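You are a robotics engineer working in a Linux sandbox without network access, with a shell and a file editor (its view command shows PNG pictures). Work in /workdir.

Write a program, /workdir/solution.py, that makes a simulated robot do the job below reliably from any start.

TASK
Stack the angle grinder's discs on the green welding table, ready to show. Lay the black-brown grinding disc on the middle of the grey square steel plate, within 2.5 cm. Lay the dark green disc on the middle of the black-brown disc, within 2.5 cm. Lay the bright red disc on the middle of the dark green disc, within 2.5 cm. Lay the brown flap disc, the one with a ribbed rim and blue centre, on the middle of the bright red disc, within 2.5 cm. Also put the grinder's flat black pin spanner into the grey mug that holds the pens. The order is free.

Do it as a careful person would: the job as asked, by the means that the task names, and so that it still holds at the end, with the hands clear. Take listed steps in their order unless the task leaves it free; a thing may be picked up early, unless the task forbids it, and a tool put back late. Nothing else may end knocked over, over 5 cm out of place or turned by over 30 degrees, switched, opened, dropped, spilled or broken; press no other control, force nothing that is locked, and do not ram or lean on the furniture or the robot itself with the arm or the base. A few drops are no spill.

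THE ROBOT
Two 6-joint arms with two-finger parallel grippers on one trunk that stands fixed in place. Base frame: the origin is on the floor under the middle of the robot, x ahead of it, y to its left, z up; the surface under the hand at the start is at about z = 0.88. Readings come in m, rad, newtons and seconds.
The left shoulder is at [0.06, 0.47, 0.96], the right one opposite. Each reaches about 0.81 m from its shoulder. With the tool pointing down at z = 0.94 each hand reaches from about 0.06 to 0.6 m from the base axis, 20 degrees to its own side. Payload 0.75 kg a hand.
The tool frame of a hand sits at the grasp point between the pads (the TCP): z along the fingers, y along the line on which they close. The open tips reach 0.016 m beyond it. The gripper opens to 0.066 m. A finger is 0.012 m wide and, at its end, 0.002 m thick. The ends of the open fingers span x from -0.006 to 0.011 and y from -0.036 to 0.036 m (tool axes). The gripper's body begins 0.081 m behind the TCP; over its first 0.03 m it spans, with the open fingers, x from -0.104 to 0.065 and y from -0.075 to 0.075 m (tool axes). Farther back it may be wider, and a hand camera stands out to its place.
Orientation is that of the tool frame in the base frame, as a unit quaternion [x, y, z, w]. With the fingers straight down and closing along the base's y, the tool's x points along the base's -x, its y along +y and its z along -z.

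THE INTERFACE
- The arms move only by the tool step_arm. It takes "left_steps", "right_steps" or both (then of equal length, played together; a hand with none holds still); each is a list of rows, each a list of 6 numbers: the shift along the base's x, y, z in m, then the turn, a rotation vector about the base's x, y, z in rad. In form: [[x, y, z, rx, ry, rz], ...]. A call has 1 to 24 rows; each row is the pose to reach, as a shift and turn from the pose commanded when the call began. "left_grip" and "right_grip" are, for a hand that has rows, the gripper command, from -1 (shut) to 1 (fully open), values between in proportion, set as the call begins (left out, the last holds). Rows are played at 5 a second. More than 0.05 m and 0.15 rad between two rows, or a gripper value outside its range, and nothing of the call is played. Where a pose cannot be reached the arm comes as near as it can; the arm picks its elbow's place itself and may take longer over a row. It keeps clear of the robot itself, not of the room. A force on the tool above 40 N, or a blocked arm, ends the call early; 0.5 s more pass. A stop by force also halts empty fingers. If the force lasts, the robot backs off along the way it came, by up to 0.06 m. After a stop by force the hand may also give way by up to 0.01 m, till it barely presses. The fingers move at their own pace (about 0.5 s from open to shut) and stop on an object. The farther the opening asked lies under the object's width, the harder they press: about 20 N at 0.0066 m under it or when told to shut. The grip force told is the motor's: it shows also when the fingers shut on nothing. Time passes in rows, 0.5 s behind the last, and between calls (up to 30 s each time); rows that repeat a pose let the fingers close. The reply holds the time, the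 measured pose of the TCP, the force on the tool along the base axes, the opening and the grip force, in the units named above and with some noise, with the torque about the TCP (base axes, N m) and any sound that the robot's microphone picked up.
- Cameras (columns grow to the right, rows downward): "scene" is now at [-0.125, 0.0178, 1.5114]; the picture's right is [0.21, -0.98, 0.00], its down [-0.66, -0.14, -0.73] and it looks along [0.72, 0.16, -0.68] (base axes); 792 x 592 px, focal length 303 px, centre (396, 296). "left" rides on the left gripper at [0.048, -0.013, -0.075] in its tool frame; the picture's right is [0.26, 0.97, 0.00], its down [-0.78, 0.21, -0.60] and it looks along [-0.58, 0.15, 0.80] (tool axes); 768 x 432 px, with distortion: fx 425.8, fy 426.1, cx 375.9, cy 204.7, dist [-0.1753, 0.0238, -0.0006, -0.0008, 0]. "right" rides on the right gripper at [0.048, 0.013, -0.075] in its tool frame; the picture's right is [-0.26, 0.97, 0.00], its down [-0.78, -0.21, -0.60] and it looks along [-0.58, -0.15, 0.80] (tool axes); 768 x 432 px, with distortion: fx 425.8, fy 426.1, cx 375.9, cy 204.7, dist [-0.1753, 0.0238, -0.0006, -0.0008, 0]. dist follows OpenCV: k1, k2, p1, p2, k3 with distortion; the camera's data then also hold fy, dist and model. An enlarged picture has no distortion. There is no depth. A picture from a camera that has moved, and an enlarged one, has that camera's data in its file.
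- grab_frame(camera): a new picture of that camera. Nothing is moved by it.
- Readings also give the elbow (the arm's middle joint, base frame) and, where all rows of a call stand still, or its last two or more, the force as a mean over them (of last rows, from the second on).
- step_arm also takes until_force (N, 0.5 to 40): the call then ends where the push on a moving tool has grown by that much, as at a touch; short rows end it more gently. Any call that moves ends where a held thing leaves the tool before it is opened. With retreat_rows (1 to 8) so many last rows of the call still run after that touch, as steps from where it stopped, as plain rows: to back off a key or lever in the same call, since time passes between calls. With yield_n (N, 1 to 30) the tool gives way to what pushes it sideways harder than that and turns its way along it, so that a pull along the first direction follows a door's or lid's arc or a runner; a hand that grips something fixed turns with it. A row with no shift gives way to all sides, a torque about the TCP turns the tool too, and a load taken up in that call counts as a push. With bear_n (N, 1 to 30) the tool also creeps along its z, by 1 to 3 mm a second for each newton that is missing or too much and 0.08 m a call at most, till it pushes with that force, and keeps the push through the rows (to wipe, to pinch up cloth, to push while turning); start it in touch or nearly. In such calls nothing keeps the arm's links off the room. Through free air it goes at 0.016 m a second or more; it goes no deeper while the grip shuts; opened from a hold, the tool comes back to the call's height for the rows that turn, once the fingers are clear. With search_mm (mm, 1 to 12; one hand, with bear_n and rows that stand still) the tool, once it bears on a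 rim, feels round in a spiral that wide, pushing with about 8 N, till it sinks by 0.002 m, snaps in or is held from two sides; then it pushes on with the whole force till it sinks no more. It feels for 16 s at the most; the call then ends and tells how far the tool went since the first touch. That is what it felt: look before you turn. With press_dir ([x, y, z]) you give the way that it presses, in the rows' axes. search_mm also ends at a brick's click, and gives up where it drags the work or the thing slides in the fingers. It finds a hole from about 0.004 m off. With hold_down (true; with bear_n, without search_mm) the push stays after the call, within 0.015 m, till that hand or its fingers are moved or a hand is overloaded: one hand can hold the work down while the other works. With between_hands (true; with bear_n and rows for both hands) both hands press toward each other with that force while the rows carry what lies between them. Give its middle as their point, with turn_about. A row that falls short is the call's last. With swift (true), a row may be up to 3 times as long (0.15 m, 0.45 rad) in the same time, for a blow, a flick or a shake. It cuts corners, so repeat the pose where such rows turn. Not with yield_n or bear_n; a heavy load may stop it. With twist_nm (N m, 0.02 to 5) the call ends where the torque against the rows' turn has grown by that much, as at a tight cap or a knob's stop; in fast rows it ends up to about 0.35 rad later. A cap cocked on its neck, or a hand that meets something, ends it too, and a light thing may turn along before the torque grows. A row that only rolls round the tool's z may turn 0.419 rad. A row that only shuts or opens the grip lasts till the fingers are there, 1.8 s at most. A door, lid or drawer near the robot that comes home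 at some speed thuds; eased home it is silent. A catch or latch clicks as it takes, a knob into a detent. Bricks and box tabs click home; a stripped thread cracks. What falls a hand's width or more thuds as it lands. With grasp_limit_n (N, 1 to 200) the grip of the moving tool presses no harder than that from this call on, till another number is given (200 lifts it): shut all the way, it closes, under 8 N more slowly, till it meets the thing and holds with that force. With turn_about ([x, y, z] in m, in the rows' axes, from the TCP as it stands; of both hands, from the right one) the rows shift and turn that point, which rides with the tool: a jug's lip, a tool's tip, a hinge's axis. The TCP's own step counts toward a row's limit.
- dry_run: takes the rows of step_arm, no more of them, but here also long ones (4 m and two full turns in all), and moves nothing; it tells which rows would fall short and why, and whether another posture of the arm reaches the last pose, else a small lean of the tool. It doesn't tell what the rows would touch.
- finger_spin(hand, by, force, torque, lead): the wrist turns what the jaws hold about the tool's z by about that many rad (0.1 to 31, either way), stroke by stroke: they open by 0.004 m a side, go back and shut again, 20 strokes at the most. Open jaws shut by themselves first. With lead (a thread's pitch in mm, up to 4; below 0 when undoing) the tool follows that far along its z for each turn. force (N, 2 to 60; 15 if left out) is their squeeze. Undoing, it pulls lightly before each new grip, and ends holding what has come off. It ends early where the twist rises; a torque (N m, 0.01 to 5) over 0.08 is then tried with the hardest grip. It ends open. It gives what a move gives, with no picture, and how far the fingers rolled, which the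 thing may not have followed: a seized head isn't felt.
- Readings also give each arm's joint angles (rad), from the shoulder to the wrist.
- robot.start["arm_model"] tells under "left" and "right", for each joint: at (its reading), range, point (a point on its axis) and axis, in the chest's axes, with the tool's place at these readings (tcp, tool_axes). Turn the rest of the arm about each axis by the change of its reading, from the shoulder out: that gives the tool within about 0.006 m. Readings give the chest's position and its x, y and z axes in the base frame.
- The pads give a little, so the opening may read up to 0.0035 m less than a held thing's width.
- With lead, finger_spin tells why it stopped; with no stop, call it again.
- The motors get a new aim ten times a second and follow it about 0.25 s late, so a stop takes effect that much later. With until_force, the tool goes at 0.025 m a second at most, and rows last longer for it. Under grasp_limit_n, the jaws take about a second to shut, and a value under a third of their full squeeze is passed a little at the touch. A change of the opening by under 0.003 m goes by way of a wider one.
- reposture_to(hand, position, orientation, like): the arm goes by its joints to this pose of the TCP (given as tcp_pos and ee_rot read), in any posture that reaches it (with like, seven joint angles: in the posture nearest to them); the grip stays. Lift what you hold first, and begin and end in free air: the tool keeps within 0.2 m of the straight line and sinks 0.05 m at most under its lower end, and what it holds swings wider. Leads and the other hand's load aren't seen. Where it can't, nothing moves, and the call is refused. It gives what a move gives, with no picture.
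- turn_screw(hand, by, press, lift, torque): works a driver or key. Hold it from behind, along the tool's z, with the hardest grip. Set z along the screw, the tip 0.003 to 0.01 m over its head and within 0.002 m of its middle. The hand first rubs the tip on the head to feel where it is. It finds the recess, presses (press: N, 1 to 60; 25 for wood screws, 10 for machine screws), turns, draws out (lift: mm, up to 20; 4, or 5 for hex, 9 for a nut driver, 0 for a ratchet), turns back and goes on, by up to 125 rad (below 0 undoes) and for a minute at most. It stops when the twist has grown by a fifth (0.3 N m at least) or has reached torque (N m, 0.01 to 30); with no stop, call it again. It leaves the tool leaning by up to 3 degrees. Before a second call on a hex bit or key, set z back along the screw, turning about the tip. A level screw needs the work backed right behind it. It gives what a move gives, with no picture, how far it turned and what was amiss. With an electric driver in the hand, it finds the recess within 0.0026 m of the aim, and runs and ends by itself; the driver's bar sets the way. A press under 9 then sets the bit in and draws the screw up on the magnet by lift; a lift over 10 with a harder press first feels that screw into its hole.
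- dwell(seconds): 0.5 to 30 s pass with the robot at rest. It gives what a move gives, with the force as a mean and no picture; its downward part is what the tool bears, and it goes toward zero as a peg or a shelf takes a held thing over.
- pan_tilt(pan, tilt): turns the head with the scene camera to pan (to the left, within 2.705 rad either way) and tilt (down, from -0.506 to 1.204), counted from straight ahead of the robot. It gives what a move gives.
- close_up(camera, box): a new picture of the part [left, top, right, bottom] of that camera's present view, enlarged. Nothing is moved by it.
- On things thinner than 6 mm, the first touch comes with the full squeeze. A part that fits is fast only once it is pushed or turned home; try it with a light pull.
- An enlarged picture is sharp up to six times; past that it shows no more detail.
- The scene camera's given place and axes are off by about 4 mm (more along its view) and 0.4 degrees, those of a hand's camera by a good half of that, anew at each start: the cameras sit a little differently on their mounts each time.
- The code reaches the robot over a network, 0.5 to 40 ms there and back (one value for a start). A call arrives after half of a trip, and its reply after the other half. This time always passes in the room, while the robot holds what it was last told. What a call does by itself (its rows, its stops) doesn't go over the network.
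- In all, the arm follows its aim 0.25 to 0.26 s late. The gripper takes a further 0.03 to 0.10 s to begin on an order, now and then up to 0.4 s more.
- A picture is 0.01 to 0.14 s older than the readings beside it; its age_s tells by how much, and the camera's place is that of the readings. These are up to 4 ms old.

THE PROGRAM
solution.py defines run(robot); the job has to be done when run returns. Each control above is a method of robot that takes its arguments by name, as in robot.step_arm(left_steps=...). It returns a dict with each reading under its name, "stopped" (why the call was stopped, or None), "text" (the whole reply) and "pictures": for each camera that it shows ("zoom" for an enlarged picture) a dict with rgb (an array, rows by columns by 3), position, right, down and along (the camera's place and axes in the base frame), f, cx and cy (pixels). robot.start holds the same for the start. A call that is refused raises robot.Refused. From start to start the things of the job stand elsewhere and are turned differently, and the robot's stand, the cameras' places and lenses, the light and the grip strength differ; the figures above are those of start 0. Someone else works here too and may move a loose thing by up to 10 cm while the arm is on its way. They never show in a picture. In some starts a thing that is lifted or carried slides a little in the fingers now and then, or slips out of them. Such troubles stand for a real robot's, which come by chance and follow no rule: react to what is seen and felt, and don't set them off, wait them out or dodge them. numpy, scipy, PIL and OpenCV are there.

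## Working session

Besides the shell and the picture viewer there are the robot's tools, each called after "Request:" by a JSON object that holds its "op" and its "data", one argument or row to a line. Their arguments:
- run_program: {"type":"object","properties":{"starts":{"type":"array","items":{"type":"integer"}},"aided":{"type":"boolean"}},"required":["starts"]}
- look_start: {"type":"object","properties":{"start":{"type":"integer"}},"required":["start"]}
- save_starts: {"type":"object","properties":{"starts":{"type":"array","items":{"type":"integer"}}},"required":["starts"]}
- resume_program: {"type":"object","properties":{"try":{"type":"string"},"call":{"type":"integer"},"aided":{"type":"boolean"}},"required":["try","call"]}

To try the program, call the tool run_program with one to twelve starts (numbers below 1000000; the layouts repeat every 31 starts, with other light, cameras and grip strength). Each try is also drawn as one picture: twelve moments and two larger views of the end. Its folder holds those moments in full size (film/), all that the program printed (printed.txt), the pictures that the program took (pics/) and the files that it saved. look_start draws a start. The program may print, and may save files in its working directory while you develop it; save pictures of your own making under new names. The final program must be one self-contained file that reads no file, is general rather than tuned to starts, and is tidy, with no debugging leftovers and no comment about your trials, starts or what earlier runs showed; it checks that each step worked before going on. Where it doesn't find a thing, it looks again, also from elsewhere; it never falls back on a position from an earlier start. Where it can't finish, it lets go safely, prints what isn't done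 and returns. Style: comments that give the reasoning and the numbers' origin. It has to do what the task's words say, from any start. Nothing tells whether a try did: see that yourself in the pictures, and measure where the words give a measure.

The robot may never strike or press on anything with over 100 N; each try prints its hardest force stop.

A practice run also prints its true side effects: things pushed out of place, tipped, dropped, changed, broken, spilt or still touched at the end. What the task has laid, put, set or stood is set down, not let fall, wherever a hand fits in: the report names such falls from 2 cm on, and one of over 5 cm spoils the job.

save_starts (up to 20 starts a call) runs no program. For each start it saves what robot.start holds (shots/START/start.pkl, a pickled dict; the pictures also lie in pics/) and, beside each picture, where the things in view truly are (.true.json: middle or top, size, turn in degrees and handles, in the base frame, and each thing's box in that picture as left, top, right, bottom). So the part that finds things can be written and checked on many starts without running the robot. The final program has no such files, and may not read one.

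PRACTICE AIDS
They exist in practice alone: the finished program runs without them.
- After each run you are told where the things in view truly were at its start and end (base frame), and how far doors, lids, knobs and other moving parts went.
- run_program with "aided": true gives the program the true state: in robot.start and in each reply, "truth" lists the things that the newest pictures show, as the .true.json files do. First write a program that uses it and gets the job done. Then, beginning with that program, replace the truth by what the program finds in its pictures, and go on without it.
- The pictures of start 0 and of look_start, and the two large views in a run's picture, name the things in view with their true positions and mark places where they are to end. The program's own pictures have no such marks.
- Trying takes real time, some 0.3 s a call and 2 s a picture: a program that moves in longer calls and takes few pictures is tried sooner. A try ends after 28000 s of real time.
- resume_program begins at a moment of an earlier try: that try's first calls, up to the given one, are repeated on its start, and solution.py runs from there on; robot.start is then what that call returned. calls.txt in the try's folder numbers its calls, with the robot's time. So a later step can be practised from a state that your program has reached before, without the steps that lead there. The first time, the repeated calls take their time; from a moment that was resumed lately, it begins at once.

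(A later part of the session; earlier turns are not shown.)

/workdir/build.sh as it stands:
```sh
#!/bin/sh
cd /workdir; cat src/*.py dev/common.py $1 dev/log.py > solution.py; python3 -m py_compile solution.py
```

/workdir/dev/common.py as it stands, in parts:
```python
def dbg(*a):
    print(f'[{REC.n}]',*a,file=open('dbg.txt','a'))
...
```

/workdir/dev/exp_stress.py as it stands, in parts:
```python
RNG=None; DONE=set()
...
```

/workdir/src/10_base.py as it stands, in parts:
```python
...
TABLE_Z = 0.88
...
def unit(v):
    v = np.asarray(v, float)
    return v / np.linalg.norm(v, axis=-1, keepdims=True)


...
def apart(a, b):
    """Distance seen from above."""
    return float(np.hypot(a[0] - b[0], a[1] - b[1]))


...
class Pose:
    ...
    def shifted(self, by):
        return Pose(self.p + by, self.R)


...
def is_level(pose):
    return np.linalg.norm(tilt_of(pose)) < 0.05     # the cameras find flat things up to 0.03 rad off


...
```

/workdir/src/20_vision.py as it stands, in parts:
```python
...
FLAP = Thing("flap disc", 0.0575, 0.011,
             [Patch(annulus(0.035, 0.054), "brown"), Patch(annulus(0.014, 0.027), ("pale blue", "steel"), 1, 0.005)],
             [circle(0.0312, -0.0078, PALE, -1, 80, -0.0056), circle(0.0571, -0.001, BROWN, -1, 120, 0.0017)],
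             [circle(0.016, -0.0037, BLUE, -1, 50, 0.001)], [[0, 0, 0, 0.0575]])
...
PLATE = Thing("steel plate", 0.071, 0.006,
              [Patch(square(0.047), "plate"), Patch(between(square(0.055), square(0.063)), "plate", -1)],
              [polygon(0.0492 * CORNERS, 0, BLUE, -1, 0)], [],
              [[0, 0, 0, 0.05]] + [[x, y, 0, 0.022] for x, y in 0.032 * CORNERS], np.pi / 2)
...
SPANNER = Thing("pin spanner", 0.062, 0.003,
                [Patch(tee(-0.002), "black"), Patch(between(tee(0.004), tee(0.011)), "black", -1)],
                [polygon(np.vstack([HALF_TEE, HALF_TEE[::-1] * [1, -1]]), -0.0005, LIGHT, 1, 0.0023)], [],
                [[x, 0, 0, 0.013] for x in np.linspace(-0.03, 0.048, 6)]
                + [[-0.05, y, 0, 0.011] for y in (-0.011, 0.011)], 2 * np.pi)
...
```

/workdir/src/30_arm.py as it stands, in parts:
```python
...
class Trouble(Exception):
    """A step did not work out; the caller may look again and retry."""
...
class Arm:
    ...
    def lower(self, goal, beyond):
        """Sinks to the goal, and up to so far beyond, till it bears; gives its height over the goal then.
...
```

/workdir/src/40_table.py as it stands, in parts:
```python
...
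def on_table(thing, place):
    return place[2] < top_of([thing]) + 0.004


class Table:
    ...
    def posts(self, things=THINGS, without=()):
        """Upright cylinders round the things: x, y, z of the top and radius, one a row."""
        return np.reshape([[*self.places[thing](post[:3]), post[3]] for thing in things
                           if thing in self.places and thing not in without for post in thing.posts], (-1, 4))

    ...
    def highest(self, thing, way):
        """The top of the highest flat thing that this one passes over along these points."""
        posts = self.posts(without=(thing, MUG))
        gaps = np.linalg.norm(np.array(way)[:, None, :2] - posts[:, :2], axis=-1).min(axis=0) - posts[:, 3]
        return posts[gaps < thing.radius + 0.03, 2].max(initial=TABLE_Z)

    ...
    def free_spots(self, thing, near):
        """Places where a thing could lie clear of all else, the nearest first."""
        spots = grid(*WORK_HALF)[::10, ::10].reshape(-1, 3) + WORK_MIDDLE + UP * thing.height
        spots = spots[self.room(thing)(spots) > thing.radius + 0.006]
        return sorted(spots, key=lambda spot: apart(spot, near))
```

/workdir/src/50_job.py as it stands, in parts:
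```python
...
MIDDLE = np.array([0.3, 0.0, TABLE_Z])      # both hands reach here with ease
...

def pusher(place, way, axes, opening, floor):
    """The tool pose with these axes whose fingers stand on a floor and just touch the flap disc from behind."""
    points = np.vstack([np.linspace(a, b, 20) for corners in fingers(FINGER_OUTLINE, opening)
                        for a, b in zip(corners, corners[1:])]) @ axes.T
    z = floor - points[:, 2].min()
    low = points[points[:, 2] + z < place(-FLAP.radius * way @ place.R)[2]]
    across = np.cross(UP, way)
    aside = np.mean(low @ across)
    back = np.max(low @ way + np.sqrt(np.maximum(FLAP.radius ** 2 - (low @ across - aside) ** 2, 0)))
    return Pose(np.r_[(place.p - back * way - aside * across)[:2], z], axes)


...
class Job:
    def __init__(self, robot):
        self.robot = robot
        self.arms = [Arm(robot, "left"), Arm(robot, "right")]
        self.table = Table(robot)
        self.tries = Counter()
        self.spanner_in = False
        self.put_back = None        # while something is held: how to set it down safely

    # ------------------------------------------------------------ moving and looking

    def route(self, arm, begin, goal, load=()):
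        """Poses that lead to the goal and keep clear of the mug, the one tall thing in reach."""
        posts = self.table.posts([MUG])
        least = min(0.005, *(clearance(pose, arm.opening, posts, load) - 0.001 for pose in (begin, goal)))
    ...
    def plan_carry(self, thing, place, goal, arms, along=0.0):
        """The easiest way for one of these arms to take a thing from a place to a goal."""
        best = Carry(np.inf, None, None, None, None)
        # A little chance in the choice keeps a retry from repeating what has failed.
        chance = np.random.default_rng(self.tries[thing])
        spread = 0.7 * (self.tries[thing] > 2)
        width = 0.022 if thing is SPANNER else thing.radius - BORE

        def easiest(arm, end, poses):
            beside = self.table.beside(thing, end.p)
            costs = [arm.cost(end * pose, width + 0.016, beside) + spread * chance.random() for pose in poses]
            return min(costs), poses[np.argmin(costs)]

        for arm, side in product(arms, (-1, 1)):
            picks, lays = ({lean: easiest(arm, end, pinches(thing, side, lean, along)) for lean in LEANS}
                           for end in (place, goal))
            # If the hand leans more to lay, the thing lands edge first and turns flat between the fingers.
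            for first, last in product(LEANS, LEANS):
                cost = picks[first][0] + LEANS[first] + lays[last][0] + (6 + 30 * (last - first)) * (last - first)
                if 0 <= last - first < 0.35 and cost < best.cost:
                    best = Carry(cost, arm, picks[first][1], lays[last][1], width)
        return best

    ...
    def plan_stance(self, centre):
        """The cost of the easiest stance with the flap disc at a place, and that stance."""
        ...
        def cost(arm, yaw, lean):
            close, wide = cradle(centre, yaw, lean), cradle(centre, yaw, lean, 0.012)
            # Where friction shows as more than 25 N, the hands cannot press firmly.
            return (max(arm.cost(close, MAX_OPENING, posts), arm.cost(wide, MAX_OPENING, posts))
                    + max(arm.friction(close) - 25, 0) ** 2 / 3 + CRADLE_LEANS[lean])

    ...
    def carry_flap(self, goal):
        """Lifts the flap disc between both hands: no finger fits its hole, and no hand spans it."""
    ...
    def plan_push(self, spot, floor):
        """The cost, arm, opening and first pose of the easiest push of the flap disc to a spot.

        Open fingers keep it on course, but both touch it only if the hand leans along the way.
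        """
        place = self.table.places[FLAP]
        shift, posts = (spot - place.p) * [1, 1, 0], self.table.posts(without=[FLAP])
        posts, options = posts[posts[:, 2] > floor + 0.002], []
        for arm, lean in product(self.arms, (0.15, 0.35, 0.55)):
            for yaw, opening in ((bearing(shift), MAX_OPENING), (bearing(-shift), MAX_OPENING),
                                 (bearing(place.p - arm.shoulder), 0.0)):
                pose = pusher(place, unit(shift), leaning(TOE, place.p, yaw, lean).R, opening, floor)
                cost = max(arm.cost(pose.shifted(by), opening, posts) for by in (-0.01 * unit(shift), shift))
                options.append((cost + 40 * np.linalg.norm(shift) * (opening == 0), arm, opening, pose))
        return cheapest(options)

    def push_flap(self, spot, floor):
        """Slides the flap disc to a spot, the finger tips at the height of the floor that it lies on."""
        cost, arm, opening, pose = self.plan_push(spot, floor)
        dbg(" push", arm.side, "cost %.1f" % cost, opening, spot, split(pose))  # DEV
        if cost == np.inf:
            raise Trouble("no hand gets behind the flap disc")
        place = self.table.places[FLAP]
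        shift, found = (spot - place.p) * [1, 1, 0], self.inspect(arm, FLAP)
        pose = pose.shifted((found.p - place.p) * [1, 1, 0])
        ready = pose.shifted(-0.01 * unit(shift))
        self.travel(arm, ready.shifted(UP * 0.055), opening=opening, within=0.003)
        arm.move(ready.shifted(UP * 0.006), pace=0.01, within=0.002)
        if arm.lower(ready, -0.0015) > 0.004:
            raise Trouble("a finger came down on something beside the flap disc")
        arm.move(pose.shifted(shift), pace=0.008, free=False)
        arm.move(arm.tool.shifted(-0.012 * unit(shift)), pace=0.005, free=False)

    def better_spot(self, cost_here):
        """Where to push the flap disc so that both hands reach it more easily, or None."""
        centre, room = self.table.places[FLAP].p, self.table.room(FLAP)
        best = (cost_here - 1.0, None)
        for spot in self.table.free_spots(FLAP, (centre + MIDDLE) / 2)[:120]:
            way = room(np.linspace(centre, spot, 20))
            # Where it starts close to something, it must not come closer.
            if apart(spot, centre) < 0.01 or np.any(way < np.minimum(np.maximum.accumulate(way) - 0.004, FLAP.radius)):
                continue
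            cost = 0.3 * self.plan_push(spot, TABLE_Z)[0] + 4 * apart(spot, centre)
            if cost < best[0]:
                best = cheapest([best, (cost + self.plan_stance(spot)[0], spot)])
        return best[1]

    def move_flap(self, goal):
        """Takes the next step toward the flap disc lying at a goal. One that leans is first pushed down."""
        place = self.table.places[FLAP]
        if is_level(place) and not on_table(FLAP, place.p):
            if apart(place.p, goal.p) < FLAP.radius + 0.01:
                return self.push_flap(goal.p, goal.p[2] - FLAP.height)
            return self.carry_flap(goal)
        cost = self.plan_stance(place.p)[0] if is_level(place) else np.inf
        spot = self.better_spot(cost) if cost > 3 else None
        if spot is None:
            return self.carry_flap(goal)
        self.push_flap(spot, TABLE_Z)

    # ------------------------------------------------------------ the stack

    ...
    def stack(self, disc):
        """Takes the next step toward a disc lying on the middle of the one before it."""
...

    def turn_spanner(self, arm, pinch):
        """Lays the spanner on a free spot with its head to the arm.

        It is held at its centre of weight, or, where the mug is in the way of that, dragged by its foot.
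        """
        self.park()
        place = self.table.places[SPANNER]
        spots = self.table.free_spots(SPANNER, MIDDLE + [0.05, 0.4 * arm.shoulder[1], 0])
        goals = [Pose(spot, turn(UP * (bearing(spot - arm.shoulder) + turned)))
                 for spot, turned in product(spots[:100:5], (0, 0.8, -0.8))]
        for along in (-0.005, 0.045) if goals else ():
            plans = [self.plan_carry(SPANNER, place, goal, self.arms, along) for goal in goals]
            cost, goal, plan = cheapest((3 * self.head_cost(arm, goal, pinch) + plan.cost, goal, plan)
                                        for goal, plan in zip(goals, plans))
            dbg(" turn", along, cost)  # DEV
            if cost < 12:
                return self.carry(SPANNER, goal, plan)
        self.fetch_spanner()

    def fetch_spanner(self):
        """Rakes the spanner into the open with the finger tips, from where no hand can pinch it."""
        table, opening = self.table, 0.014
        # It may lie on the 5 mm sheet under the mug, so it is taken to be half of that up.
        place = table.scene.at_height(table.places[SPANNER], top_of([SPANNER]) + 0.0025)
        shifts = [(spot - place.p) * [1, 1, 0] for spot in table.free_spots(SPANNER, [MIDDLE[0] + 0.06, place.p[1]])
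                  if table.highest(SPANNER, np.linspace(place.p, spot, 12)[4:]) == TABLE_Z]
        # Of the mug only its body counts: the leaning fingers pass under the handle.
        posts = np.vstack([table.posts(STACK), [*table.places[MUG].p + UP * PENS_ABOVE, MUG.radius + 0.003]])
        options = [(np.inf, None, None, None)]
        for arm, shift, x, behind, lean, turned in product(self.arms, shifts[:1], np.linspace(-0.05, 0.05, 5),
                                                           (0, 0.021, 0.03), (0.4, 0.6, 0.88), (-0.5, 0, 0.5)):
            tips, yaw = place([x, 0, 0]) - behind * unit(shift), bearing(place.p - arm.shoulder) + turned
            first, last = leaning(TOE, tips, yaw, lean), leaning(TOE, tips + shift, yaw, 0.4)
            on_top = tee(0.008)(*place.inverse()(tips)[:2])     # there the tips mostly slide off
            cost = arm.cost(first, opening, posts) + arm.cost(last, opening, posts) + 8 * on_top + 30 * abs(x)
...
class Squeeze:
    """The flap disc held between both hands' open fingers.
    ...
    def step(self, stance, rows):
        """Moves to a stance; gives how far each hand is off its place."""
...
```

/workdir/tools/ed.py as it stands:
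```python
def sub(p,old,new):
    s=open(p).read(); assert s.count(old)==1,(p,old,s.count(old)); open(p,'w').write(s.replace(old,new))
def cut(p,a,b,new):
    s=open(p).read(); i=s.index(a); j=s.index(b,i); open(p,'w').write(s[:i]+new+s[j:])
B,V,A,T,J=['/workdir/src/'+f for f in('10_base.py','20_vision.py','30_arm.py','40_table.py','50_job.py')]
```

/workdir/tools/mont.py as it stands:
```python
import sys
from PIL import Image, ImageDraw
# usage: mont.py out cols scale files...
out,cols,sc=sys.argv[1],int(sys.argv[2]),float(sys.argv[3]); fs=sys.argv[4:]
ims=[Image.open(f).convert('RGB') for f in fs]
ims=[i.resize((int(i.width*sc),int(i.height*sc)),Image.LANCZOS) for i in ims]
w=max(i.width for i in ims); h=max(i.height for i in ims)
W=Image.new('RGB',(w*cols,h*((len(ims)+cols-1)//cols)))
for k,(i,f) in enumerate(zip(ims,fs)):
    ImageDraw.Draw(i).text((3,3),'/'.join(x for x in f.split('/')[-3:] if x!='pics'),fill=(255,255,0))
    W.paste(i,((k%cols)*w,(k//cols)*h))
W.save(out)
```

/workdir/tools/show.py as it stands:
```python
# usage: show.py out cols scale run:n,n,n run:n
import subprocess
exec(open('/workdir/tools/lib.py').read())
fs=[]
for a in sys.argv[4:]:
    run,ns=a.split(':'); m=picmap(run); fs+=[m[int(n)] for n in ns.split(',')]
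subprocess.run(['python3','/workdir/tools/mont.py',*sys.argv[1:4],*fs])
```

```bash
cd /workdir && sed -n '/^\[156\]/,$p' runs/042_start159/dbg.txt | grep -E 'FAKE|STEP|TROUBLE|carry|places|push' | cut -c1-130 | head -12; python3 tools/show.py /tmp/m.png 2 0.8 042_start65:221 042_start197:359 042_start159:156,171
```

```text
[156]   places stee*(422,-4,6) blac*(422,-4,11) dark*(422,-7,16) red (424,-10,22) flap(377,51,27) pin (374,-126,3) pen (556,-220,9
[156] STEP flap disc 3
[156]  push left cost 2.7 0.066 [ 0.26  -0.06   0.891] [ 0.4163  0.0888  0.898  -2.3808 -0.2413  0.2535  0.    ]
[174]   places stee*(421,-58,6) blac*(421,-58,11) dark*(421,-58,16) red (421,-58,22) flap(265,-57,11) pin (374,-126,3) pen (556,-2
[174] STEP flap disc 4
[232]   places stee*(421,-58,6) blac*(421,-58,11) dark*(421,-58,16) red *(421,-58,22) flap(421,-58,33) pin (374,-126,3) pen (556,-
[232] STEP pin spanner 1
[232] FAKE move pin spanner [  6. -73.   0.]
[237] TROUBLE the pin spanner is not where it was
[241]   places stee*(421,-58,6) blac*(421,-58,11) dark*(421,-58,16) red *(421,-58,22) flap(421,-58,33) pin (374,-126,3) pen (556,-
[241] STEP pin spanner 2
[283]   places stee*(421,-58,6) blac*(421,-58,11) dark*(421,-58,16) red *(421,-58,22) flap(421,-58,33) pin ?(374,-126,3) pen (556,
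```

View /tmp/m.png

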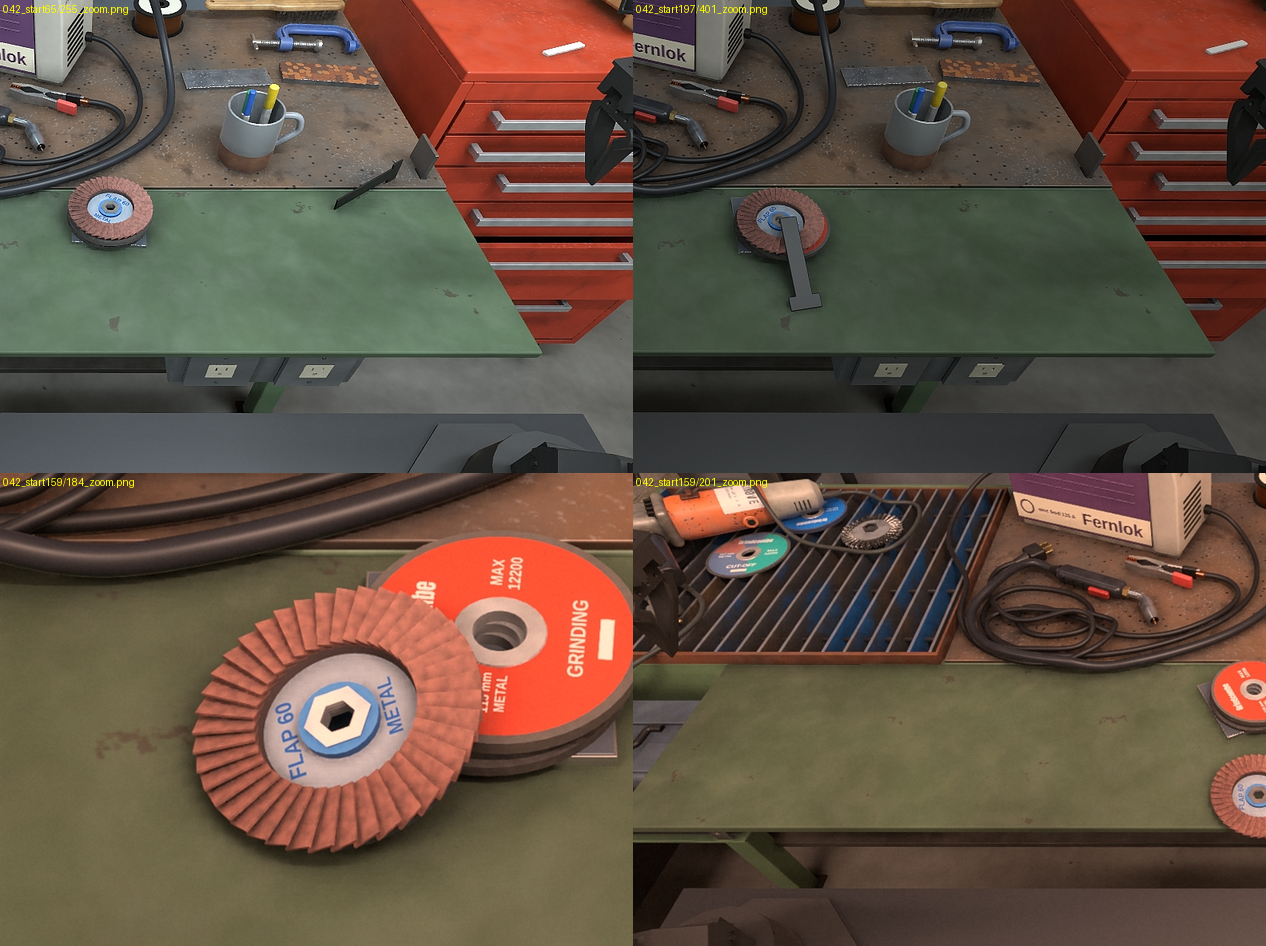

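```bash
cd /workdir && python3 - <<'E'
exec(open('tools/ed.py').read())
sub(J,"for by in (-0.01 * unit(shift), shift))\n","for by in np.linspace(-0.01 * unit(shift), shift, 6))\n")
sub(J,'''                cost = max(arm.cost(pose.shifted(by), opening, posts) for by in np.linspace(-0.01 * unit(shift), shift, 6))
''','''                cost = max(arm.cost(pose.shifted(by), opening, posts) for by in way)
''')
sub(J,'''        posts, options = posts[posts[:, 2] > floor + 0.002], []
''','''        posts, way, options = posts[posts[:, 2] > floor + 0.002], np.linspace(-0.01 * unit(shift), shift, 6), []
''')
cut(J,"    def move_flap(self, goal):","        cost = self.plan_stance(place.p)[0] if is_level",'''    def move_flap(self, goal):
        """Takes the next step toward the flap disc lying at a goal. One that leans is first pushed down."""
        place = self.table.places[FLAP]
        if not is_level(place):
            downhill, floor = unit(place.R[:, 2] * [1, 1, 0]), self.table.highest(FLAP, [place.p])
            overlap = 2 * FLAP.radius - apart(place.p, self.table.places[PLATE].p)
            # From the table the fingers would push the stack along, so they push from on top of it.
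            if overlap > 0 and place(-FLAP.radius * downhill @ place.R)[2] > floor + 0.008:
                return self.push_flap(place.p + (overlap + 0.015) * downhill, floor + 0.003)
        elif not on_table(FLAP, place.p):
            if apart(place.p, goal.p) < FLAP.radius + 0.01:
                return self.push_flap(goal.p, goal.p[2] - FLAP.height)
            return self.carry_flap(goal)
''')
sub(J,'''    def turn_spanner(self, arm, pinch):''','''    def spanner_spots(self, y):
        """Free spots near this y to which the spanner gets without passing over the stack."""
        place = self.table.places[SPANNER]
        return [spot for spot in self.table.free_spots(SPANNER, [MIDDLE[0] + 0.05, y])
                if self.table.highest(SPANNER, np.linspace(place.p, spot, 12)[4:]) == TABLE_Z]

    def turn_spanner(self, arm, pinch):''')
sub(J,'''        place = self.table.places[SPANNER]
        spots = self.table.free_spots(SPANNER, MIDDLE + [0.05, 0.4 * arm.shoulder[1], 0])
''','''        place, spots = self.table.places[SPANNER], self.spanner_spots(0.4 * arm.shoulder[1])
''')
cut(J,"        shifts = [(spot - place.p) * [1, 1, 0] for spot in table.free_spots","        # Of the mug only",'''        shifts = [(spot - place.p) * [1, 1, 0] for spot in self.spanner_spots(place.p[1])]
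''')
E
grep -n -E "sq |places|STEP|push|see|lower|TROUBLE|FAKE" runs/042_start187/dbg.txt | grep -E "places|FAKE|push" | cut -c1-140 | head -30
```

```text
2:[6]   places stee(430,-14,6) blac(299,340,5) dark(276,-25,5) red (435,-282,6) flap(307,140,11) pin (381,-137,3) pen (567,-232,97)
16:[22]   places stee(430,-14,6) blac(299,340,5) dark(276,-25,5) red (435,-282,6) flap(307,140,11) pin (381,-137,3) pen (567,-232,97)
38:[52]   places stee*(430,-14,6) blac(430,-14,11) dark(276,-25,5) red (435,-282,6) flap(307,140,11) pin (381,-137,3) pen (567,-232,97)
40:[52] FAKE move dark green disc [24.  6.  0.]
61:[80]   places stee*(430,-14,6) blac*(430,-14,11) dark(430,-15,16) red (435,-282,6) flap(307,140,11) pin (381,-137,3) pen (567,-232,97)
74:[95] FAKE drop 0.79 [ 0.3981 -0.0691  0.9276]
80:[105]   places stee*(430,-14,6) blac*(430,-14,11) dark(431,-15,16) red (432,-80,18) flap(307,140,11) pin (381,-137,3) pen (567,-232,97)
102:[133]   places stee*(430,-14,6) blac*(430,-14,11) dark*(431,-15,16) red (442,-13,22) flap(307,140,11) pin (381,-137,3) pen (567,-232,97)
146:[182] FAKE flap drop [0.406  0.0273 0.925 ]
154:[191]   places stee*(430,-14,6) blac*(430,-14,11) dark*(431,-15,16) red *(443,-15,22) flap(393,36,30) pin (381,-137,3) pen (567,-232,97)
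156:[191]  push left cost 4.8 0.0 [0.28  0.    0.891] [ 0.4649  0.0599  0.8982 -0.9169 -0.4365 -0.3346  0.    ]
165:[209]   places stee*(430,-14,6) blac*(430,-14,11) dark*(431,-15,16) red (429,-24,22) flap(296,0,11) pin (381,-137,3) pen (567,-232,97)
207:[259]   places stee*(430,-14,6) blac*(430,-14,11) dark*(431,-15,16) red *(429,-24,22) flap(431,-24,33) pin (381,-137,3) pen (567,-232,97
220:[277] FAKE drop 0.96 [ 0.4154 -0.3229  1.078 ]
227:[286]   places stee*(430,-14,6) blac*(430,-14,11) dark*(431,-15,16) red *(429,-24,22) flap(431,-24,33) pin (513,-338,3) pen (567,-232,97
255:[321]   places stee*(430,-14,6) blac*(430,-14,11) dark*(431,-15,16) red *(429,-24,22) flap(431,-24,33) pin (301,-137,3) pen (567,-232,97
285:[365]   places stee*(430,-14,6) blac*(430,-14,11) dark*(431,-15,16) red *(429,-24,22) flap(431,-24,33) pin ?(301,-137,3) pen (567,-232,9
```

```bash
cd /workdir && python3 - <<'E'
exec(open('tools/ed.py').read())
cut(J,"            downhill, floor = unit(place.R[:, 2] * [1, 1, 0])","        elif not on_table(FLAP, place.p):",'''            # From the table the fingers would shove the stack along, so they push from just over its top.
            downhill, floor = unit(place.R[:, 2] * [1, 1, 0]), self.table.highest(FLAP, [place.p]) + 0.003
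            spot = place.p + (2 * FLAP.radius + 0.015 - apart(place.p, self.table.places[PLATE].p)) * downhill
            if place(-FLAP.radius * downhill @ place.R)[2] > floor + 0.005 and self.plan_push(spot, floor)[0] < 15:
                return self.push_flap(spot, floor)
''')
sub(J,'''        if not is_level(place):
            # From the table''','''        overlap = 2 * FLAP.radius - apart(place.p, self.table.places[PLATE].p)
        if overlap > 0 and not is_level(place):
            # From the table''')
sub(J,"(2 * FLAP.radius + 0.015 - apart(place.p, self.table.places[PLATE].p)) * downhill","(overlap + 0.015) * downhill")
sub(J,"        elif not on_table(FLAP, place.p):\n","        if is_level(place) and not on_table(FLAP, place.p):\n")
E
cat > dev/exp_lean.py <<'E'
DONE=[]
_go=Squeeze.go
def go(self,stance,stride):
    if stride==0.04 and not DONE:
        DONE.append(1); RNG=np.random.default_rng(int(abs(REC.start['pictures']['scene']['f'])*1e3))
        d=apart(self.stance,stance); f=1-min(d,RNG.uniform(.055,.11))/d
        _go(self,self.stance+f*(stance-self.stance),stride); self.depth=-.003; self.step(self.stance,2); dbg('FAKE flap drop',self.stance[:3]); raise Trouble('fake drop')
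    _go(self,stance,stride)
Squeeze.go=go
def ps(self): self.spanner_in=True
Job.put_spanner=ps
E
./build.sh dev/exp_lean.py
```

```text
(no output)
```

Request:
{"op": "run_program", "data": {
  "starts": [109,96,134,104,93],
  "aided": true
}}

```text
start 109: the program ran to its end; ended at 456 s after 281 calls; force stops 0; side effects: none; picture: runs/043_start109/film.png
truly, at the start (base frame, m): worn grinding disc middle [0.338, 0.425, 0.882], turned -110.0 degrees; square steel plate middle [0.489, 0.011, 0.883], turned -170.0 degrees; green grinding disc middle [0.349, 0.064, 0.882], turned -94.0 degrees; red grinding disc middle [0.453, -0.304, 0.883], turned 101.0 degrees; flap disc middle [0.438, 0.237, 0.885], turned -19.0 degrees; pin spanner middle [0.431, -0.08, 0.881], turned -90.0 degrees; pen mug middle [0.615, -0.193, 0.931], turned -90.0 degrees
truly, at the end (base frame, m): worn grinding disc middle [0.489, 0.009, 0.888], turned -142.0 degrees; square steel plate middle [0.489, 0.011, 0.883], turned -170.0 degrees; green grinding disc middle [0.49, 0.007, 0.893], turned -85.0 degrees; red grinding disc middle [0.488, 0.007, 0.899], turned 142.0 degrees; flap disc middle [0.492, 0.008, 0.907], turned -32.0 degrees; pin spanner middle [0.431, -0.08, 0.881], turned -90.0 degrees; pen mug middle [0.615, -0.193, 0.931], turned -90.0 degrees
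truly, parts that move: gun trigger slides from 0 (shut) to 5 (open) mm: -0 at the start, -0 to -0 on the way, -0 at the end; earth clamp lever turns from 0 (shut) to 22 (open) degrees: -0 at the start, -0 to -0 on the way, -0 at the end; wire speed dial turns from 0 (shut) to 270 (open) degrees: 135 at the start, 135 to 135 on the way, 135 at the end
Done: the four discs are stacked on the plate and the pin spanner stands in the mug.

start 96: the program ran to its end; ended at 342 s after 222 calls; force stops 0; side effects: none; picture: runs/043_start96/film.png
truly, at the start (base frame, m): worn grinding disc middle [0.281, 0.335, 0.882], turned 11.0 degrees; square steel plate middle [0.441, -0.067, 0.883], turned 85.0 degrees; green grinding disc middle [0.284, -0.082, 0.882], turned 73.0 degrees; red grinding disc middle [0.417, -0.381, 0.883], turned 155.0 degrees; flap disc middle [0.363, 0.095, 0.885], turned -131.0 degrees; pin spanner middle [0.381, -0.18, 0.881], turned -90.0 degrees; pen mug middle [0.565, -0.293, 0.931], turned -90.0 degrees; blue paint pen middle [0.544, -0.255, 0.955], turned -85.0 degrees; green paint pen middle [0.557, -0.259, 0.95], turned -85.0 degrees; yellow paint pen middle [0.569, -0.293, 0.95], turned -85.0 degrees
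truly, at the end (base frame, m): worn grinding disc middle [0.439, -0.065, 0.888], turned -67.0 degrees; square steel plate middle [0.441, -0.067, 0.883], turned 85.0 degrees; green grinding disc middle [0.44, -0.066, 0.893], turned 43.0 degrees; red grinding disc middle [0.44, -0.064, 0.899], turned -144.0 degrees; flap disc middle [0.441, -0.063, 0.907], turned -95.0 degrees; pin spanner middle [0.381, -0.18, 0.881], turned -90.0 degrees; pen mug middle [0.565, -0.293, 0.931], turned -90.0 degrees; yellow paint pen middle [0.569, -0.293, 0.95], turned -85.0 degrees; blue paint pen middle [0.544, -0.255, 0.955], turned -85.0 degrees; green paint pen middle [0.557, -0.259, 0.95], turned -85.0 degrees; fan speed dial middle [0.453, 0.812, 0.842], turned to 0.0 degrees (shut 0.0, open 270.0); grinder plug middle [0.584, 0.769, 0.911], turned 148.0 degrees
truly, parts that move: fan speed dial turns from 0 (shut) to 270 (open) degrees: 0 at the start, 0 to 0 on the way, 0 at the end; gun trigger slides from 0 (shut) to 5 (open) mm: -0 at the start, -0 to -0 on the way, -0 at the end; earth clamp lever turns from 0 (shut) to 22 (open) degrees: -0 at the start, -0 to -0 on the way, -0 at the end; wire speed dial turns from 0 (shut) to 270 (open) degrees: 135 at the start, 135 to 135 on the way, 135 at the end; volts dial turns from 0 (shut) to 270 (open) degrees: 0 at the start, 0 to 0 on the way, 0 at the end
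Done: the four discs are stacked on the plate and the pin spanner stands in the mug.

start 134: the program ran to its end; ended at 420 s after 265 calls; force stops 0; side effects: none; picture: runs/043_start134/film.png
truly, at the start (base frame, m): worn grinding disc middle [0.345, 0.372, 0.882], turned -72.0 degrees; square steel plate middle [0.48, 0.043, 0.883], turned -90.0 degrees; green grinding disc middle [0.348, 0.014, 0.882], turned -81.0 degrees; red grinding disc middle [0.381, -0.384, 0.883], turned 141.0 degrees; flap disc middle [0.356, 0.175, 0.885], turned 100.0 degrees; pin spanner middle [0.431, -0.08, 0.881], turned -90.0 degrees; pen mug middle [0.615, -0.193, 0.931], turned -90.0 degrees; blue paint pen middle [0.594, -0.155, 0.955], turned -85.0 degrees; green paint pen middle [0.607, -0.159, 0.95], turned -85.0 degrees; yellow paint pen middle [0.619, -0.192, 0.95], turned -85.0 degrees
truly, at the end (base frame, m): worn grinding disc middle [0.479, 0.043, 0.888], turned -87.0 degrees; square steel plate middle [0.48, 0.042, 0.883], turned -90.0 degrees; green grinding disc middle [0.477, 0.043, 0.893], turned -81.0 degrees; red grinding disc middle [0.475, 0.041, 0.899], turned -163.0 degrees; flap disc middle [0.476, 0.045, 0.907], turned 96.0 degrees; pin spanner middle [0.431, -0.08, 0.881], turned -90.0 degrees; pen mug middle [0.615, -0.193, 0.931], turned -90.0 degrees
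truly, parts that move: gun trigger slides from 0 (shut) to 5 (open) mm: -0 at the start, -0 to -0 on the way, -0 at the end; earth clamp lever turns from 0 (shut) to 22 (open) degrees: -0 at the start, -0 to -0 on the way, -0 at the end; wire speed dial turns from 0 (shut) to 270 (open) degrees: 135 at the start, 135 to 135 on the way, 135 at the end
Done: the four discs are stacked on the plate and the pin spanner stands in the mug.

start 104: the program ran to its end; ended at 535 s after 331 calls; force stops 0; side effects: none; picture: runs/043_start104/film.png
truly, at the start (base frame, m): worn grinding disc middle [0.328, 0.249, 0.882], turned 88.0 degrees; square steel plate middle [0.43, -0.108, 0.883], turned -90.0 degrees; green grinding disc middle [0.32, -0.15, 0.882], turned -90.0 degrees; red grinding disc middle [0.42, -0.33, 0.883], turned -94.0 degrees; flap disc middle [0.394, 0.044, 0.885], turned -70.0 degrees; pin spanner middle [0.381, -0.23, 0.881], turned -90.0 degrees; pen mug middle [0.565, -0.343, 0.931], turned -90.0 degrees; blue paint pen middle [0.544, -0.305, 0.955], turned -85.0 degrees; green paint pen middle [0.557, -0.309, 0.95], turned -85.0 degrees; yellow paint pen middle [0.569, -0.343, 0.95], turned -85.0 degrees; grinder plug middle [0.584, 0.719, 0.911], turned 148.0 degrees
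truly, at the end (base frame, m): worn grinding disc middle [0.432, -0.107, 0.888], turned 25.0 degrees; square steel plate middle [0.43, -0.108, 0.883], turned -90.0 degrees; green grinding disc middle [0.434, -0.105, 0.893], turned -104.0 degrees; red grinding disc middle [0.437, -0.108, 0.899], turned -70.0 degrees; flap disc middle [0.409, -0.011, 0.898], turned -64.0 degrees; pin spanner middle [0.381, -0.23, 0.881], turned -90.0 degrees; pen mug middle [0.565, -0.343, 0.931], turned -90.0 degrees; blue paint pen middle [0.544, -0.305, 0.955], turned -85.0 degrees; yellow paint pen middle [0.569, -0.343, 0.95], turned -85.0 degrees; green paint pen middle [0.557, -0.309, 0.95], turned -85.0 degrees; fan speed dial middle [0.453, 0.762, 0.842], turned to 0.0 degrees (shut 0.0, open 270.0); grinder plug middle [0.584, 0.719, 0.911], turned 148.0 degrees
truly, parts that move: fan speed dial turns from 0 (shut) to 270 (open) degrees: 0 at the start, 0 to 0 on the way, 0 at the end; fan switch turns from 0 (shut) to 46 (open) degrees: -0 at the start, -0 to -0 on the way, -0 at the end; gun trigger slides from 0 (shut) to 5 (open) mm: -0 at the start, -0 to -0 on the way, -0 at the end; earth clamp lever turns from 0 (shut) to 22 (open) degrees: -0 at the start, -0 to -0 on the way, -0 at the end
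Not done: the flap disc is not in its place in the stack.

start 93: the program ran to its end; ended at 367 s after 251 calls; force stops 0; side effects: none; picture: runs/043_start93/film.png
truly, at the start (base frame, m): worn grinding disc middle [0.375, 0.391, 0.882], turned 13.0 degrees; square steel plate middle [0.444, -0.003, 0.883], turned -90.0 degrees; green grinding disc middle [0.32, -0.05, 0.882], turned -90.0 degrees; red grinding disc middle [0.369, -0.281, 0.883], turned -18.0 degrees; flap disc middle [0.311, 0.108, 0.885], turned 80.0 degrees; pin spanner middle [0.381, -0.13, 0.881], turned -90.0 degrees; pen mug middle [0.565, -0.243, 0.931], turned -90.0 degrees; blue paint pen middle [0.544, -0.205, 0.955], turned -85.0 degrees; green paint pen middle [0.557, -0.209, 0.95], turned -85.0 degrees; yellow paint pen middle [0.569, -0.243, 0.95], turned -85.0 degrees; welder cord middle [0.622, 0.302, 0.905]
truly, at the end (base frame, m): worn grinding disc middle [0.446, 0.0, 0.888], turned -2.0 degrees; square steel plate middle [0.444, -0.003, 0.883], turned -90.0 degrees; green grinding disc middle [0.446, 0.001, 0.893], turned -121.0 degrees; red grinding disc middle [0.446, 0.002, 0.899], turned -16.0 degrees; flap disc middle [0.448, 0.002, 0.907], turned 90.0 degrees; pin spanner middle [0.381, -0.13, 0.881], turned -90.0 degrees; pen mug middle [0.565, -0.243, 0.931], turned -90.0 degrees; yellow paint pen middle [0.569, -0.243, 0.95], turned -85.0 degrees
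truly, parts that move: gun trigger slides from 0 (shut) to 5 (open) mm: -0 at the start, -0 to -0 on the way, -0 at the end; earth clamp lever turns from 0 (shut) to 22 (open) degrees: -0 at the start, -0 to -0 on the way, -0 at the end; wire speed dial turns from 0 (shut) to 270 (open) degrees: 135 at the start, 135 to 135 on the way, 135 at the end; fan speed dial turns from 0 (shut) to 270 (open) degrees: 0 at the start, 0 to 0 on the way, 0 at the end; volts dial turns from 0 (shut) to 270 (open) degrees: 0 at the start, 0 to 0 on the way, 0 at the end
Done: the four discs are stacked on the plate and the pin spanner stands in the mug.
```

```bash
cd /workdir && for d in runs/043_*; do echo == $d; sed -n '/FAKE/,$p' $d/dbg.txt | grep -E 'TROUBLE|carry|places|push' | sed -E 's/ pin .*//' | cut -c1-125 | head -9; done
```

```text
== runs/043_start104
[182] TROUBLE fake drop
[191]   places stee*(429,-108,6) blac*(432,-108,11) dark*(433,-105,16) red (437,-108,22) flap(406,-10,24)
[191]  push right cost 3.3 0.0 [0.34  0.    0.891] [ 0.4821 -0.0246  0.8982  0.9249  0.4392 -0.3311  0.    ]
[200] TROUBLE a finger came down on something beside the flap disc
[208]   places stee*(429,-108,6) blac*(432,-108,11) dark*(433,-105,16) red (437,-108,22) flap(406,-10,24)
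[208]  push right cost 3.3 0.0 [0.34  0.    0.891] [ 0.482  -0.0246  0.8982  0.9251  0.4393 -0.331   0.    ]
[218] TROUBLE a finger came down on something beside the flap disc
[226]   places stee*(429,-108,6) blac*(432,-108,11) dark*(433,-105,16) red (437,-108,22) flap(406,-10,24)
[226]  push right cost 3.3 0.0 [0.34  0.    0.891] [ 0.4819 -0.0246  0.8982  0.9252  0.4393 -0.3309  0.    ]
== runs/043_start109
[187] TROUBLE fake drop
[196]   places stee*(495,24,6) blac*(495,22,11) dark*(496,21,16) red *(499,18,22) flap(431,48,30)
[196]  push left cost 1.1 0.066 [0.3747 0.0742 0.9104] [ 0.474   0.0285  0.9232 -0.432  -0.2303 -0.4995  0.    ]
[211]   places stee*(495,24,6) blac*(495,22,11) dark*(496,21,16) red (494,20,22) flap(390,73,14)
[211]  push left cost 1.3 0.0 [0.36  0.06  0.891] [ 0.4526  0.1012  0.898  -0.8775 -0.2692 -0.2237  0.    ]
[227]   places stee*(495,24,6) blac*(495,22,11) dark*(496,21,16) red (494,20,22) flap(368,60,11)
[278]   places stee*(495,24,6) blac*(495,22,11) dark*(496,21,16) red *(494,20,22) flap(498,21,33)
[281]   places stee*(495,24,6) blac*(495,22,11) dark*(496,21,16) red *(494,20,22) flap(498,21,33)
== runs/043_start134
[182] TROUBLE fake drop
[191]   places stee*(480,43,6) blac*(480,43,11) dark*(478,43,16) red (474,42,22) flap(369,73,23)
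[191]  push left cost 1.1 0.0 [0.36  0.1   0.891] [ 0.3925  0.0002  0.8982 -0.9099 -0.4342 -0.3376  0.    ]
[207]   places stee*(480,43,6) blac*(480,43,11) dark*(478,43,16) red (474,42,22) flap(364,92,11)
[262]   places stee*(480,43,6) blac*(480,43,11) dark*(478,43,16) red *(474,42,22) flap(476,45,33)
[265]   places stee*(480,43,6) blac*(480,43,11) dark*(478,43,16) red *(474,42,22) flap(476,45,33)
== runs/043_start93
[162] TROUBLE fake drop
[171]   places stee*(445,1,6) blac*(447,4,11) dark*(448,5,16) red (448,6,22) flap(362,69,23)
[171]  push left cost 1.7 0.0 [0.32  0.06  0.891] [ 0.4368  0.0861  0.8982 -0.9258 -0.4395 -0.3307  0.    ]
[188]   places stee*(445,1,6) blac*(447,4,11) dark*(448,5,16) red (448,6,22) flap(334,58,11)
[248]   places stee*(445,1,6) blac*(447,4,11) dark*(448,5,16) red *(448,6,22) flap(449,6,33)
[251]   places stee*(445,1,6) blac*(447,4,11) dark*(448,5,16) red *(448,6,22) flap(449,6,33)
== runs/043_start96
[140] TROUBLE fake drop
[149]   places stee*(447,-55,6) blac*(445,-54,11) dark*(446,-55,16) red (446,-52,22) flap(402,29,24)
[149]  push left cost 2.7 0.0 [0.34  0.02  0.891] [ 0.4789  0.0418  0.8982 -0.9105 -0.4344 -0.3374  0.    ]
[168]   places stee*(447,-55,6) blac*(445,-54,11) dark*(446,-55,16) red (446,-52,22) flap(348,20,11)
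[219]   places stee*(447,-55,6) blac*(445,-54,11) dark*(446,-55,16) red *(446,-52,22) flap(447,-52,33)
[222]   places stee*(447,-55,6) blac*(445,-54,11) dark*(446,-55,16) red *(446,-52,22) flap(447,-52,33)
```

```bash
cd /workdir && sed -n '/^\[191\]/,/^\[200\]/p' runs/043_start104/dbg.txt | grep lower; python3 - <<'E'
exec(open('tools/ed.py').read())
sub(J,"def pusher(place, way,",'''def rim_top(place, way):
    """The height of the flap disc's top where it is pushed this way."""
    return place.p[2] + FLAP.radius * way @ place.R[:, 2]


def pusher(place, way,''')
sub(J,"place(-FLAP.radius * way @ place.R)[2]]","max(rim_top(place, way), floor + 0.005)]")
sub(J,"place(-FLAP.radius * downhill @ place.R)[2] > floor + 0.005","rim_top(place, downhill) > floor + 0.005")
sub(J,"        if arm.lower(ready, -0.0015) > 0.004:\n","        if arm.lower(ready, -0.0015) > 0.007:       # from the 5 mm sheet they still meet the rim\n")
sub(J,'''        # A little chance in the choice keeps a retry from repeating what has failed.
        chance = np.random.default_rng(self.tries[thing])
        spread = 0.7 * (self.tries[thing] > 2)
''','')
sub(J,"beside) + spread * chance.random() for pose","beside) + 0.7 * self.chance(thing) for pose")
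sub(J,"+ 4 * apart(spot, centre)\n","+ 4 * apart(spot, centre) + self.chance(FLAP)\n")
sub(J,'''how to set it down safely
''','''how to set it down safely
        self.dice = np.random.default_rng(0)

    def chance(self, thing):
        """A random cost of up to 1 from the third try on, so that a retry does not repeat what has failed."""
        return self.dice.random() * (self.tries[thing] > 2)
''')
E
./build.sh dev/exp_lean.py
```

```text
[199]    lower 1.0 18.2 [ 2.1  2.3 20.1]
```

Request:
{"op": "run_program", "data": {
  "starts": [96,134,104,93],
  "aided": true
}}

```text
start 96: the program ran to its end; ended at 375 s after 234 calls; force stops 0; side effects: none; picture: runs/044_start96/film.png
truly, at the start (base frame, m): worn grinding disc middle [0.281, 0.335, 0.882], turned 11.0 degrees; square steel plate middle [0.441, -0.067, 0.883], turned 85.0 degrees; green grinding disc middle [0.284, -0.082, 0.882], turned 73.0 degrees; red grinding disc middle [0.417, -0.381, 0.883], turned 155.0 degrees; flap disc middle [0.363, 0.095, 0.885], turned -131.0 degrees; pin spanner middle [0.381, -0.18, 0.881], turned -90.0 degrees; pen mug middle [0.565, -0.293, 0.931], turned -90.0 degrees; blue paint pen middle [0.544, -0.255, 0.955], turned -85.0 degrees; green paint pen middle [0.557, -0.259, 0.95], turned -85.0 degrees; yellow paint pen middle [0.569, -0.293, 0.95], turned -85.0 degrees
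truly, at the end (base frame, m): worn grinding disc middle [0.441, -0.066, 0.888], turned -65.0 degrees; square steel plate middle [0.441, -0.067, 0.883], turned 86.0 degrees; green grinding disc middle [0.441, -0.067, 0.893], turned 42.0 degrees; red grinding disc middle [0.441, -0.063, 0.899], turned -144.0 degrees; flap disc middle [0.442, -0.061, 0.907], turned -97.0 degrees; pin spanner middle [0.381, -0.18, 0.881], turned -90.0 degrees; pen mug middle [0.565, -0.293, 0.931], turned -90.0 degrees; yellow paint pen middle [0.569, -0.293, 0.95], turned -85.0 degrees; blue paint pen middle [0.544, -0.255, 0.955], turned -85.0 degrees; green paint pen middle [0.557, -0.259, 0.95], turned -85.0 degrees; fan speed dial middle [0.453, 0.812, 0.842], turned to 0.0 degrees (shut 0.0, open 270.0); grinder plug middle [0.584, 0.769, 0.911], turned 148.0 degrees
truly, parts that move: fan speed dial turns from 0 (shut) to 270 (open) degrees: 0 at the start, 0 to 0 on the way, 0 at the end; gun trigger slides from 0 (shut) to 5 (open) mm: -0 at the start, -0 to -0 on the way, -0 at the end; earth clamp lever turns from 0 (shut) to 22 (open) degrees: -0 at the start, -0 to -0 on the way, -0 at the end; wire speed dial turns from 0 (shut) to 270 (open) degrees: 135 at the start, 135 to 135 on the way, 135 at the end; volts dial turns from 0 (shut) to 270 (open) degrees: 0 at the start, 0 to 0 on the way, 0 at the end
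Done: the four discs are stacked on the plate and the pin spanner stands in the mug.

start 134: the program ran to its end; ended at 444 s after 279 calls; force stops 0; side effects: none; picture: runs/044_start134/film.png
truly, at the start (base frame, m): worn grinding disc middle [0.345, 0.372, 0.882], turned -72.0 degrees; square steel plate middle [0.48, 0.043, 0.883], turned -90.0 degrees; green grinding disc middle [0.348, 0.014, 0.882], turned -81.0 degrees; red grinding disc middle [0.381, -0.384, 0.883], turned 141.0 degrees; flap disc middle [0.356, 0.175, 0.885], turned 100.0 degrees; pin spanner middle [0.431, -0.08, 0.881], turned -90.0 degrees; pen mug middle [0.615, -0.193, 0.931], turned -90.0 degrees; blue paint pen middle [0.594, -0.155, 0.955], turned -85.0 degrees; green paint pen middle [0.607, -0.159, 0.95], turned -85.0 degrees; yellow paint pen middle [0.619, -0.192, 0.95], turned -85.0 degrees
truly, at the end (base frame, m): worn grinding disc middle [0.479, 0.044, 0.888], turned -88.0 degrees; square steel plate middle [0.481, 0.042, 0.883], turned -90.0 degrees; green grinding disc middle [0.476, 0.044, 0.893], turned -81.0 degrees; red grinding disc middle [0.474, 0.046, 0.899], turned -159.0 degrees; flap disc middle [0.476, 0.046, 0.907], turned 78.0 degrees; pin spanner middle [0.431, -0.08, 0.881], turned -90.0 degrees; pen mug middle [0.615, -0.193, 0.931], turned -90.0 degrees
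truly, parts that move: gun trigger slides from 0 (shut) to 5 (open) mm: -0 at the start, -0 to -0 on the way, -0 at the end; earth clamp lever turns from 0 (shut) to 22 (open) degrees: -0 at the start, -0 to -0 on the way, -0 at the end; wire speed dial turns from 0 (shut) to 270 (open) degrees: 135 at the start, 135 to 135 on the way, 135 at the end; volts dial turns from 0 (shut) to 270 (open) degrees: 0 at the start, 0 to 0 on the way, 0 at the end
Done: the four discs are stacked on the plate and the pin spanner stands in the mug.

start 104: the program ran to its end; ended at 464 s after 312 calls; force stops 0; side effects: none; picture: runs/044_start104/film.png
truly, at the start (base frame, m): worn grinding disc middle [0.328, 0.249, 0.882], turned 88.0 degrees; square steel plate middle [0.43, -0.108, 0.883], turned -90.0 degrees; green grinding disc middle [0.32, -0.15, 0.882], turned -90.0 degrees; red grinding disc middle [0.42, -0.33, 0.883], turned -94.0 degrees; flap disc middle [0.394, 0.044, 0.885], turned -70.0 degrees; pin spanner middle [0.381, -0.23, 0.881], turned -90.0 degrees; pen mug middle [0.565, -0.343, 0.931], turned -90.0 degrees; blue paint pen middle [0.544, -0.305, 0.955], turned -85.0 degrees; green paint pen middle [0.557, -0.309, 0.95], turned -85.0 degrees; yellow paint pen middle [0.569, -0.343, 0.95], turned -85.0 degrees; grinder plug middle [0.584, 0.719, 0.911], turned 148.0 degrees
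truly, at the end (base frame, m): worn grinding disc middle [0.433, -0.106, 0.888], turned 24.0 degrees; square steel plate middle [0.43, -0.108, 0.883], turned -90.0 degrees; green grinding disc middle [0.434, -0.105, 0.893], turned -105.0 degrees; red grinding disc middle [0.434, -0.104, 0.899], turned -63.0 degrees; flap disc middle [0.436, -0.105, 0.907], turned -40.0 degrees; pin spanner middle [0.381, -0.23, 0.881], turned -90.0 degrees; pen mug middle [0.565, -0.343, 0.931], turned -90.0 degrees; blue paint pen middle [0.544, -0.305, 0.955], turned -85.0 degrees; yellow paint pen middle [0.569, -0.343, 0.95], turned -85.0 degrees; green paint pen middle [0.557, -0.309, 0.95], turned -85.0 degrees; fan speed dial middle [0.453, 0.762, 0.842], turned to 0.0 degrees (shut 0.0, open 270.0); grinder plug middle [0.584, 0.719, 0.911], turned 148.0 degrees
truly, parts that move: fan speed dial turns from 0 (shut) to 270 (open) degrees: 0 at the start, 0 to 0 on the way, 0 at the end; fan switch turns from 0 (shut) to 46 (open) degrees: -0 at the start, -0 to -0 on the way, -0 at the end; gun trigger slides from 0 (shut) to 5 (open) mm: -0 at the start, -0 to -0 on the way, -0 at the end; earth clamp lever turns from 0 (shut) to 22 (open) degrees: -0 at the start, -0 to -0 on the way, -0 at the end
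Done: the four discs are stacked on the plate and the pin spanner stands in the mug.

start 93: the program ran to its end; ended at 369 s after 245 calls; force stops 0; side effects: none; picture: runs/044_start93/film.png
truly, at the start (base frame, m): worn grinding disc middle [0.375, 0.391, 0.882], turned 13.0 degrees; square steel plate middle [0.444, -0.003, 0.883], turned -90.0 degrees; green grinding disc middle [0.32, -0.05, 0.882], turned -90.0 degrees; red grinding disc middle [0.369, -0.281, 0.883], turned -18.0 degrees; flap disc middle [0.311, 0.108, 0.885], turned 80.0 degrees; pin spanner middle [0.381, -0.13, 0.881], turned -90.0 degrees; pen mug middle [0.565, -0.243, 0.931], turned -90.0 degrees; blue paint pen middle [0.544, -0.205, 0.955], turned -85.0 degrees; green paint pen middle [0.557, -0.209, 0.95], turned -85.0 degrees; yellow paint pen middle [0.569, -0.243, 0.95], turned -85.0 degrees; welder cord middle [0.622, 0.302, 0.905]
truly, at the end (base frame, m): worn grinding disc middle [0.446, -0.001, 0.888], turned -8.0 degrees; square steel plate middle [0.444, -0.003, 0.883], turned -90.0 degrees; green grinding disc middle [0.448, -0.003, 0.893], turned -122.0 degrees; red grinding disc middle [0.445, 0.001, 0.899], turned -16.0 degrees; flap disc middle [0.447, 0.001, 0.907], turned 91.0 degrees; pin spanner middle [0.381, -0.13, 0.881], turned -90.0 degrees; pen mug middle [0.565, -0.243, 0.931], turned -90.0 degrees; yellow paint pen middle [0.569, -0.243, 0.95], turned -85.0 degrees
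truly, parts that move: gun trigger slides from 0 (shut) to 5 (open) mm: -0 at the start, -0 to -0 on the way, -0 at the end; earth clamp lever turns from 0 (shut) to 22 (open) degrees: -0 at the start, -0 to -0 on the way, -0 at the end; wire speed dial turns from 0 (shut) to 270 (open) degrees: 135 at the start, 135 to 135 on the way, 135 at the end; fan speed dial turns from 0 (shut) to 270 (open) degrees: 0 at the start, 0 to 0 on the way, 0 at the end; volts dial turns from 0 (shut) to 270 (open) degrees: 0 at the start, 0 to 0 on the way, 0 at the end
Done: the four discs are stacked on the plate and the pin spanner stands in the mug.
```

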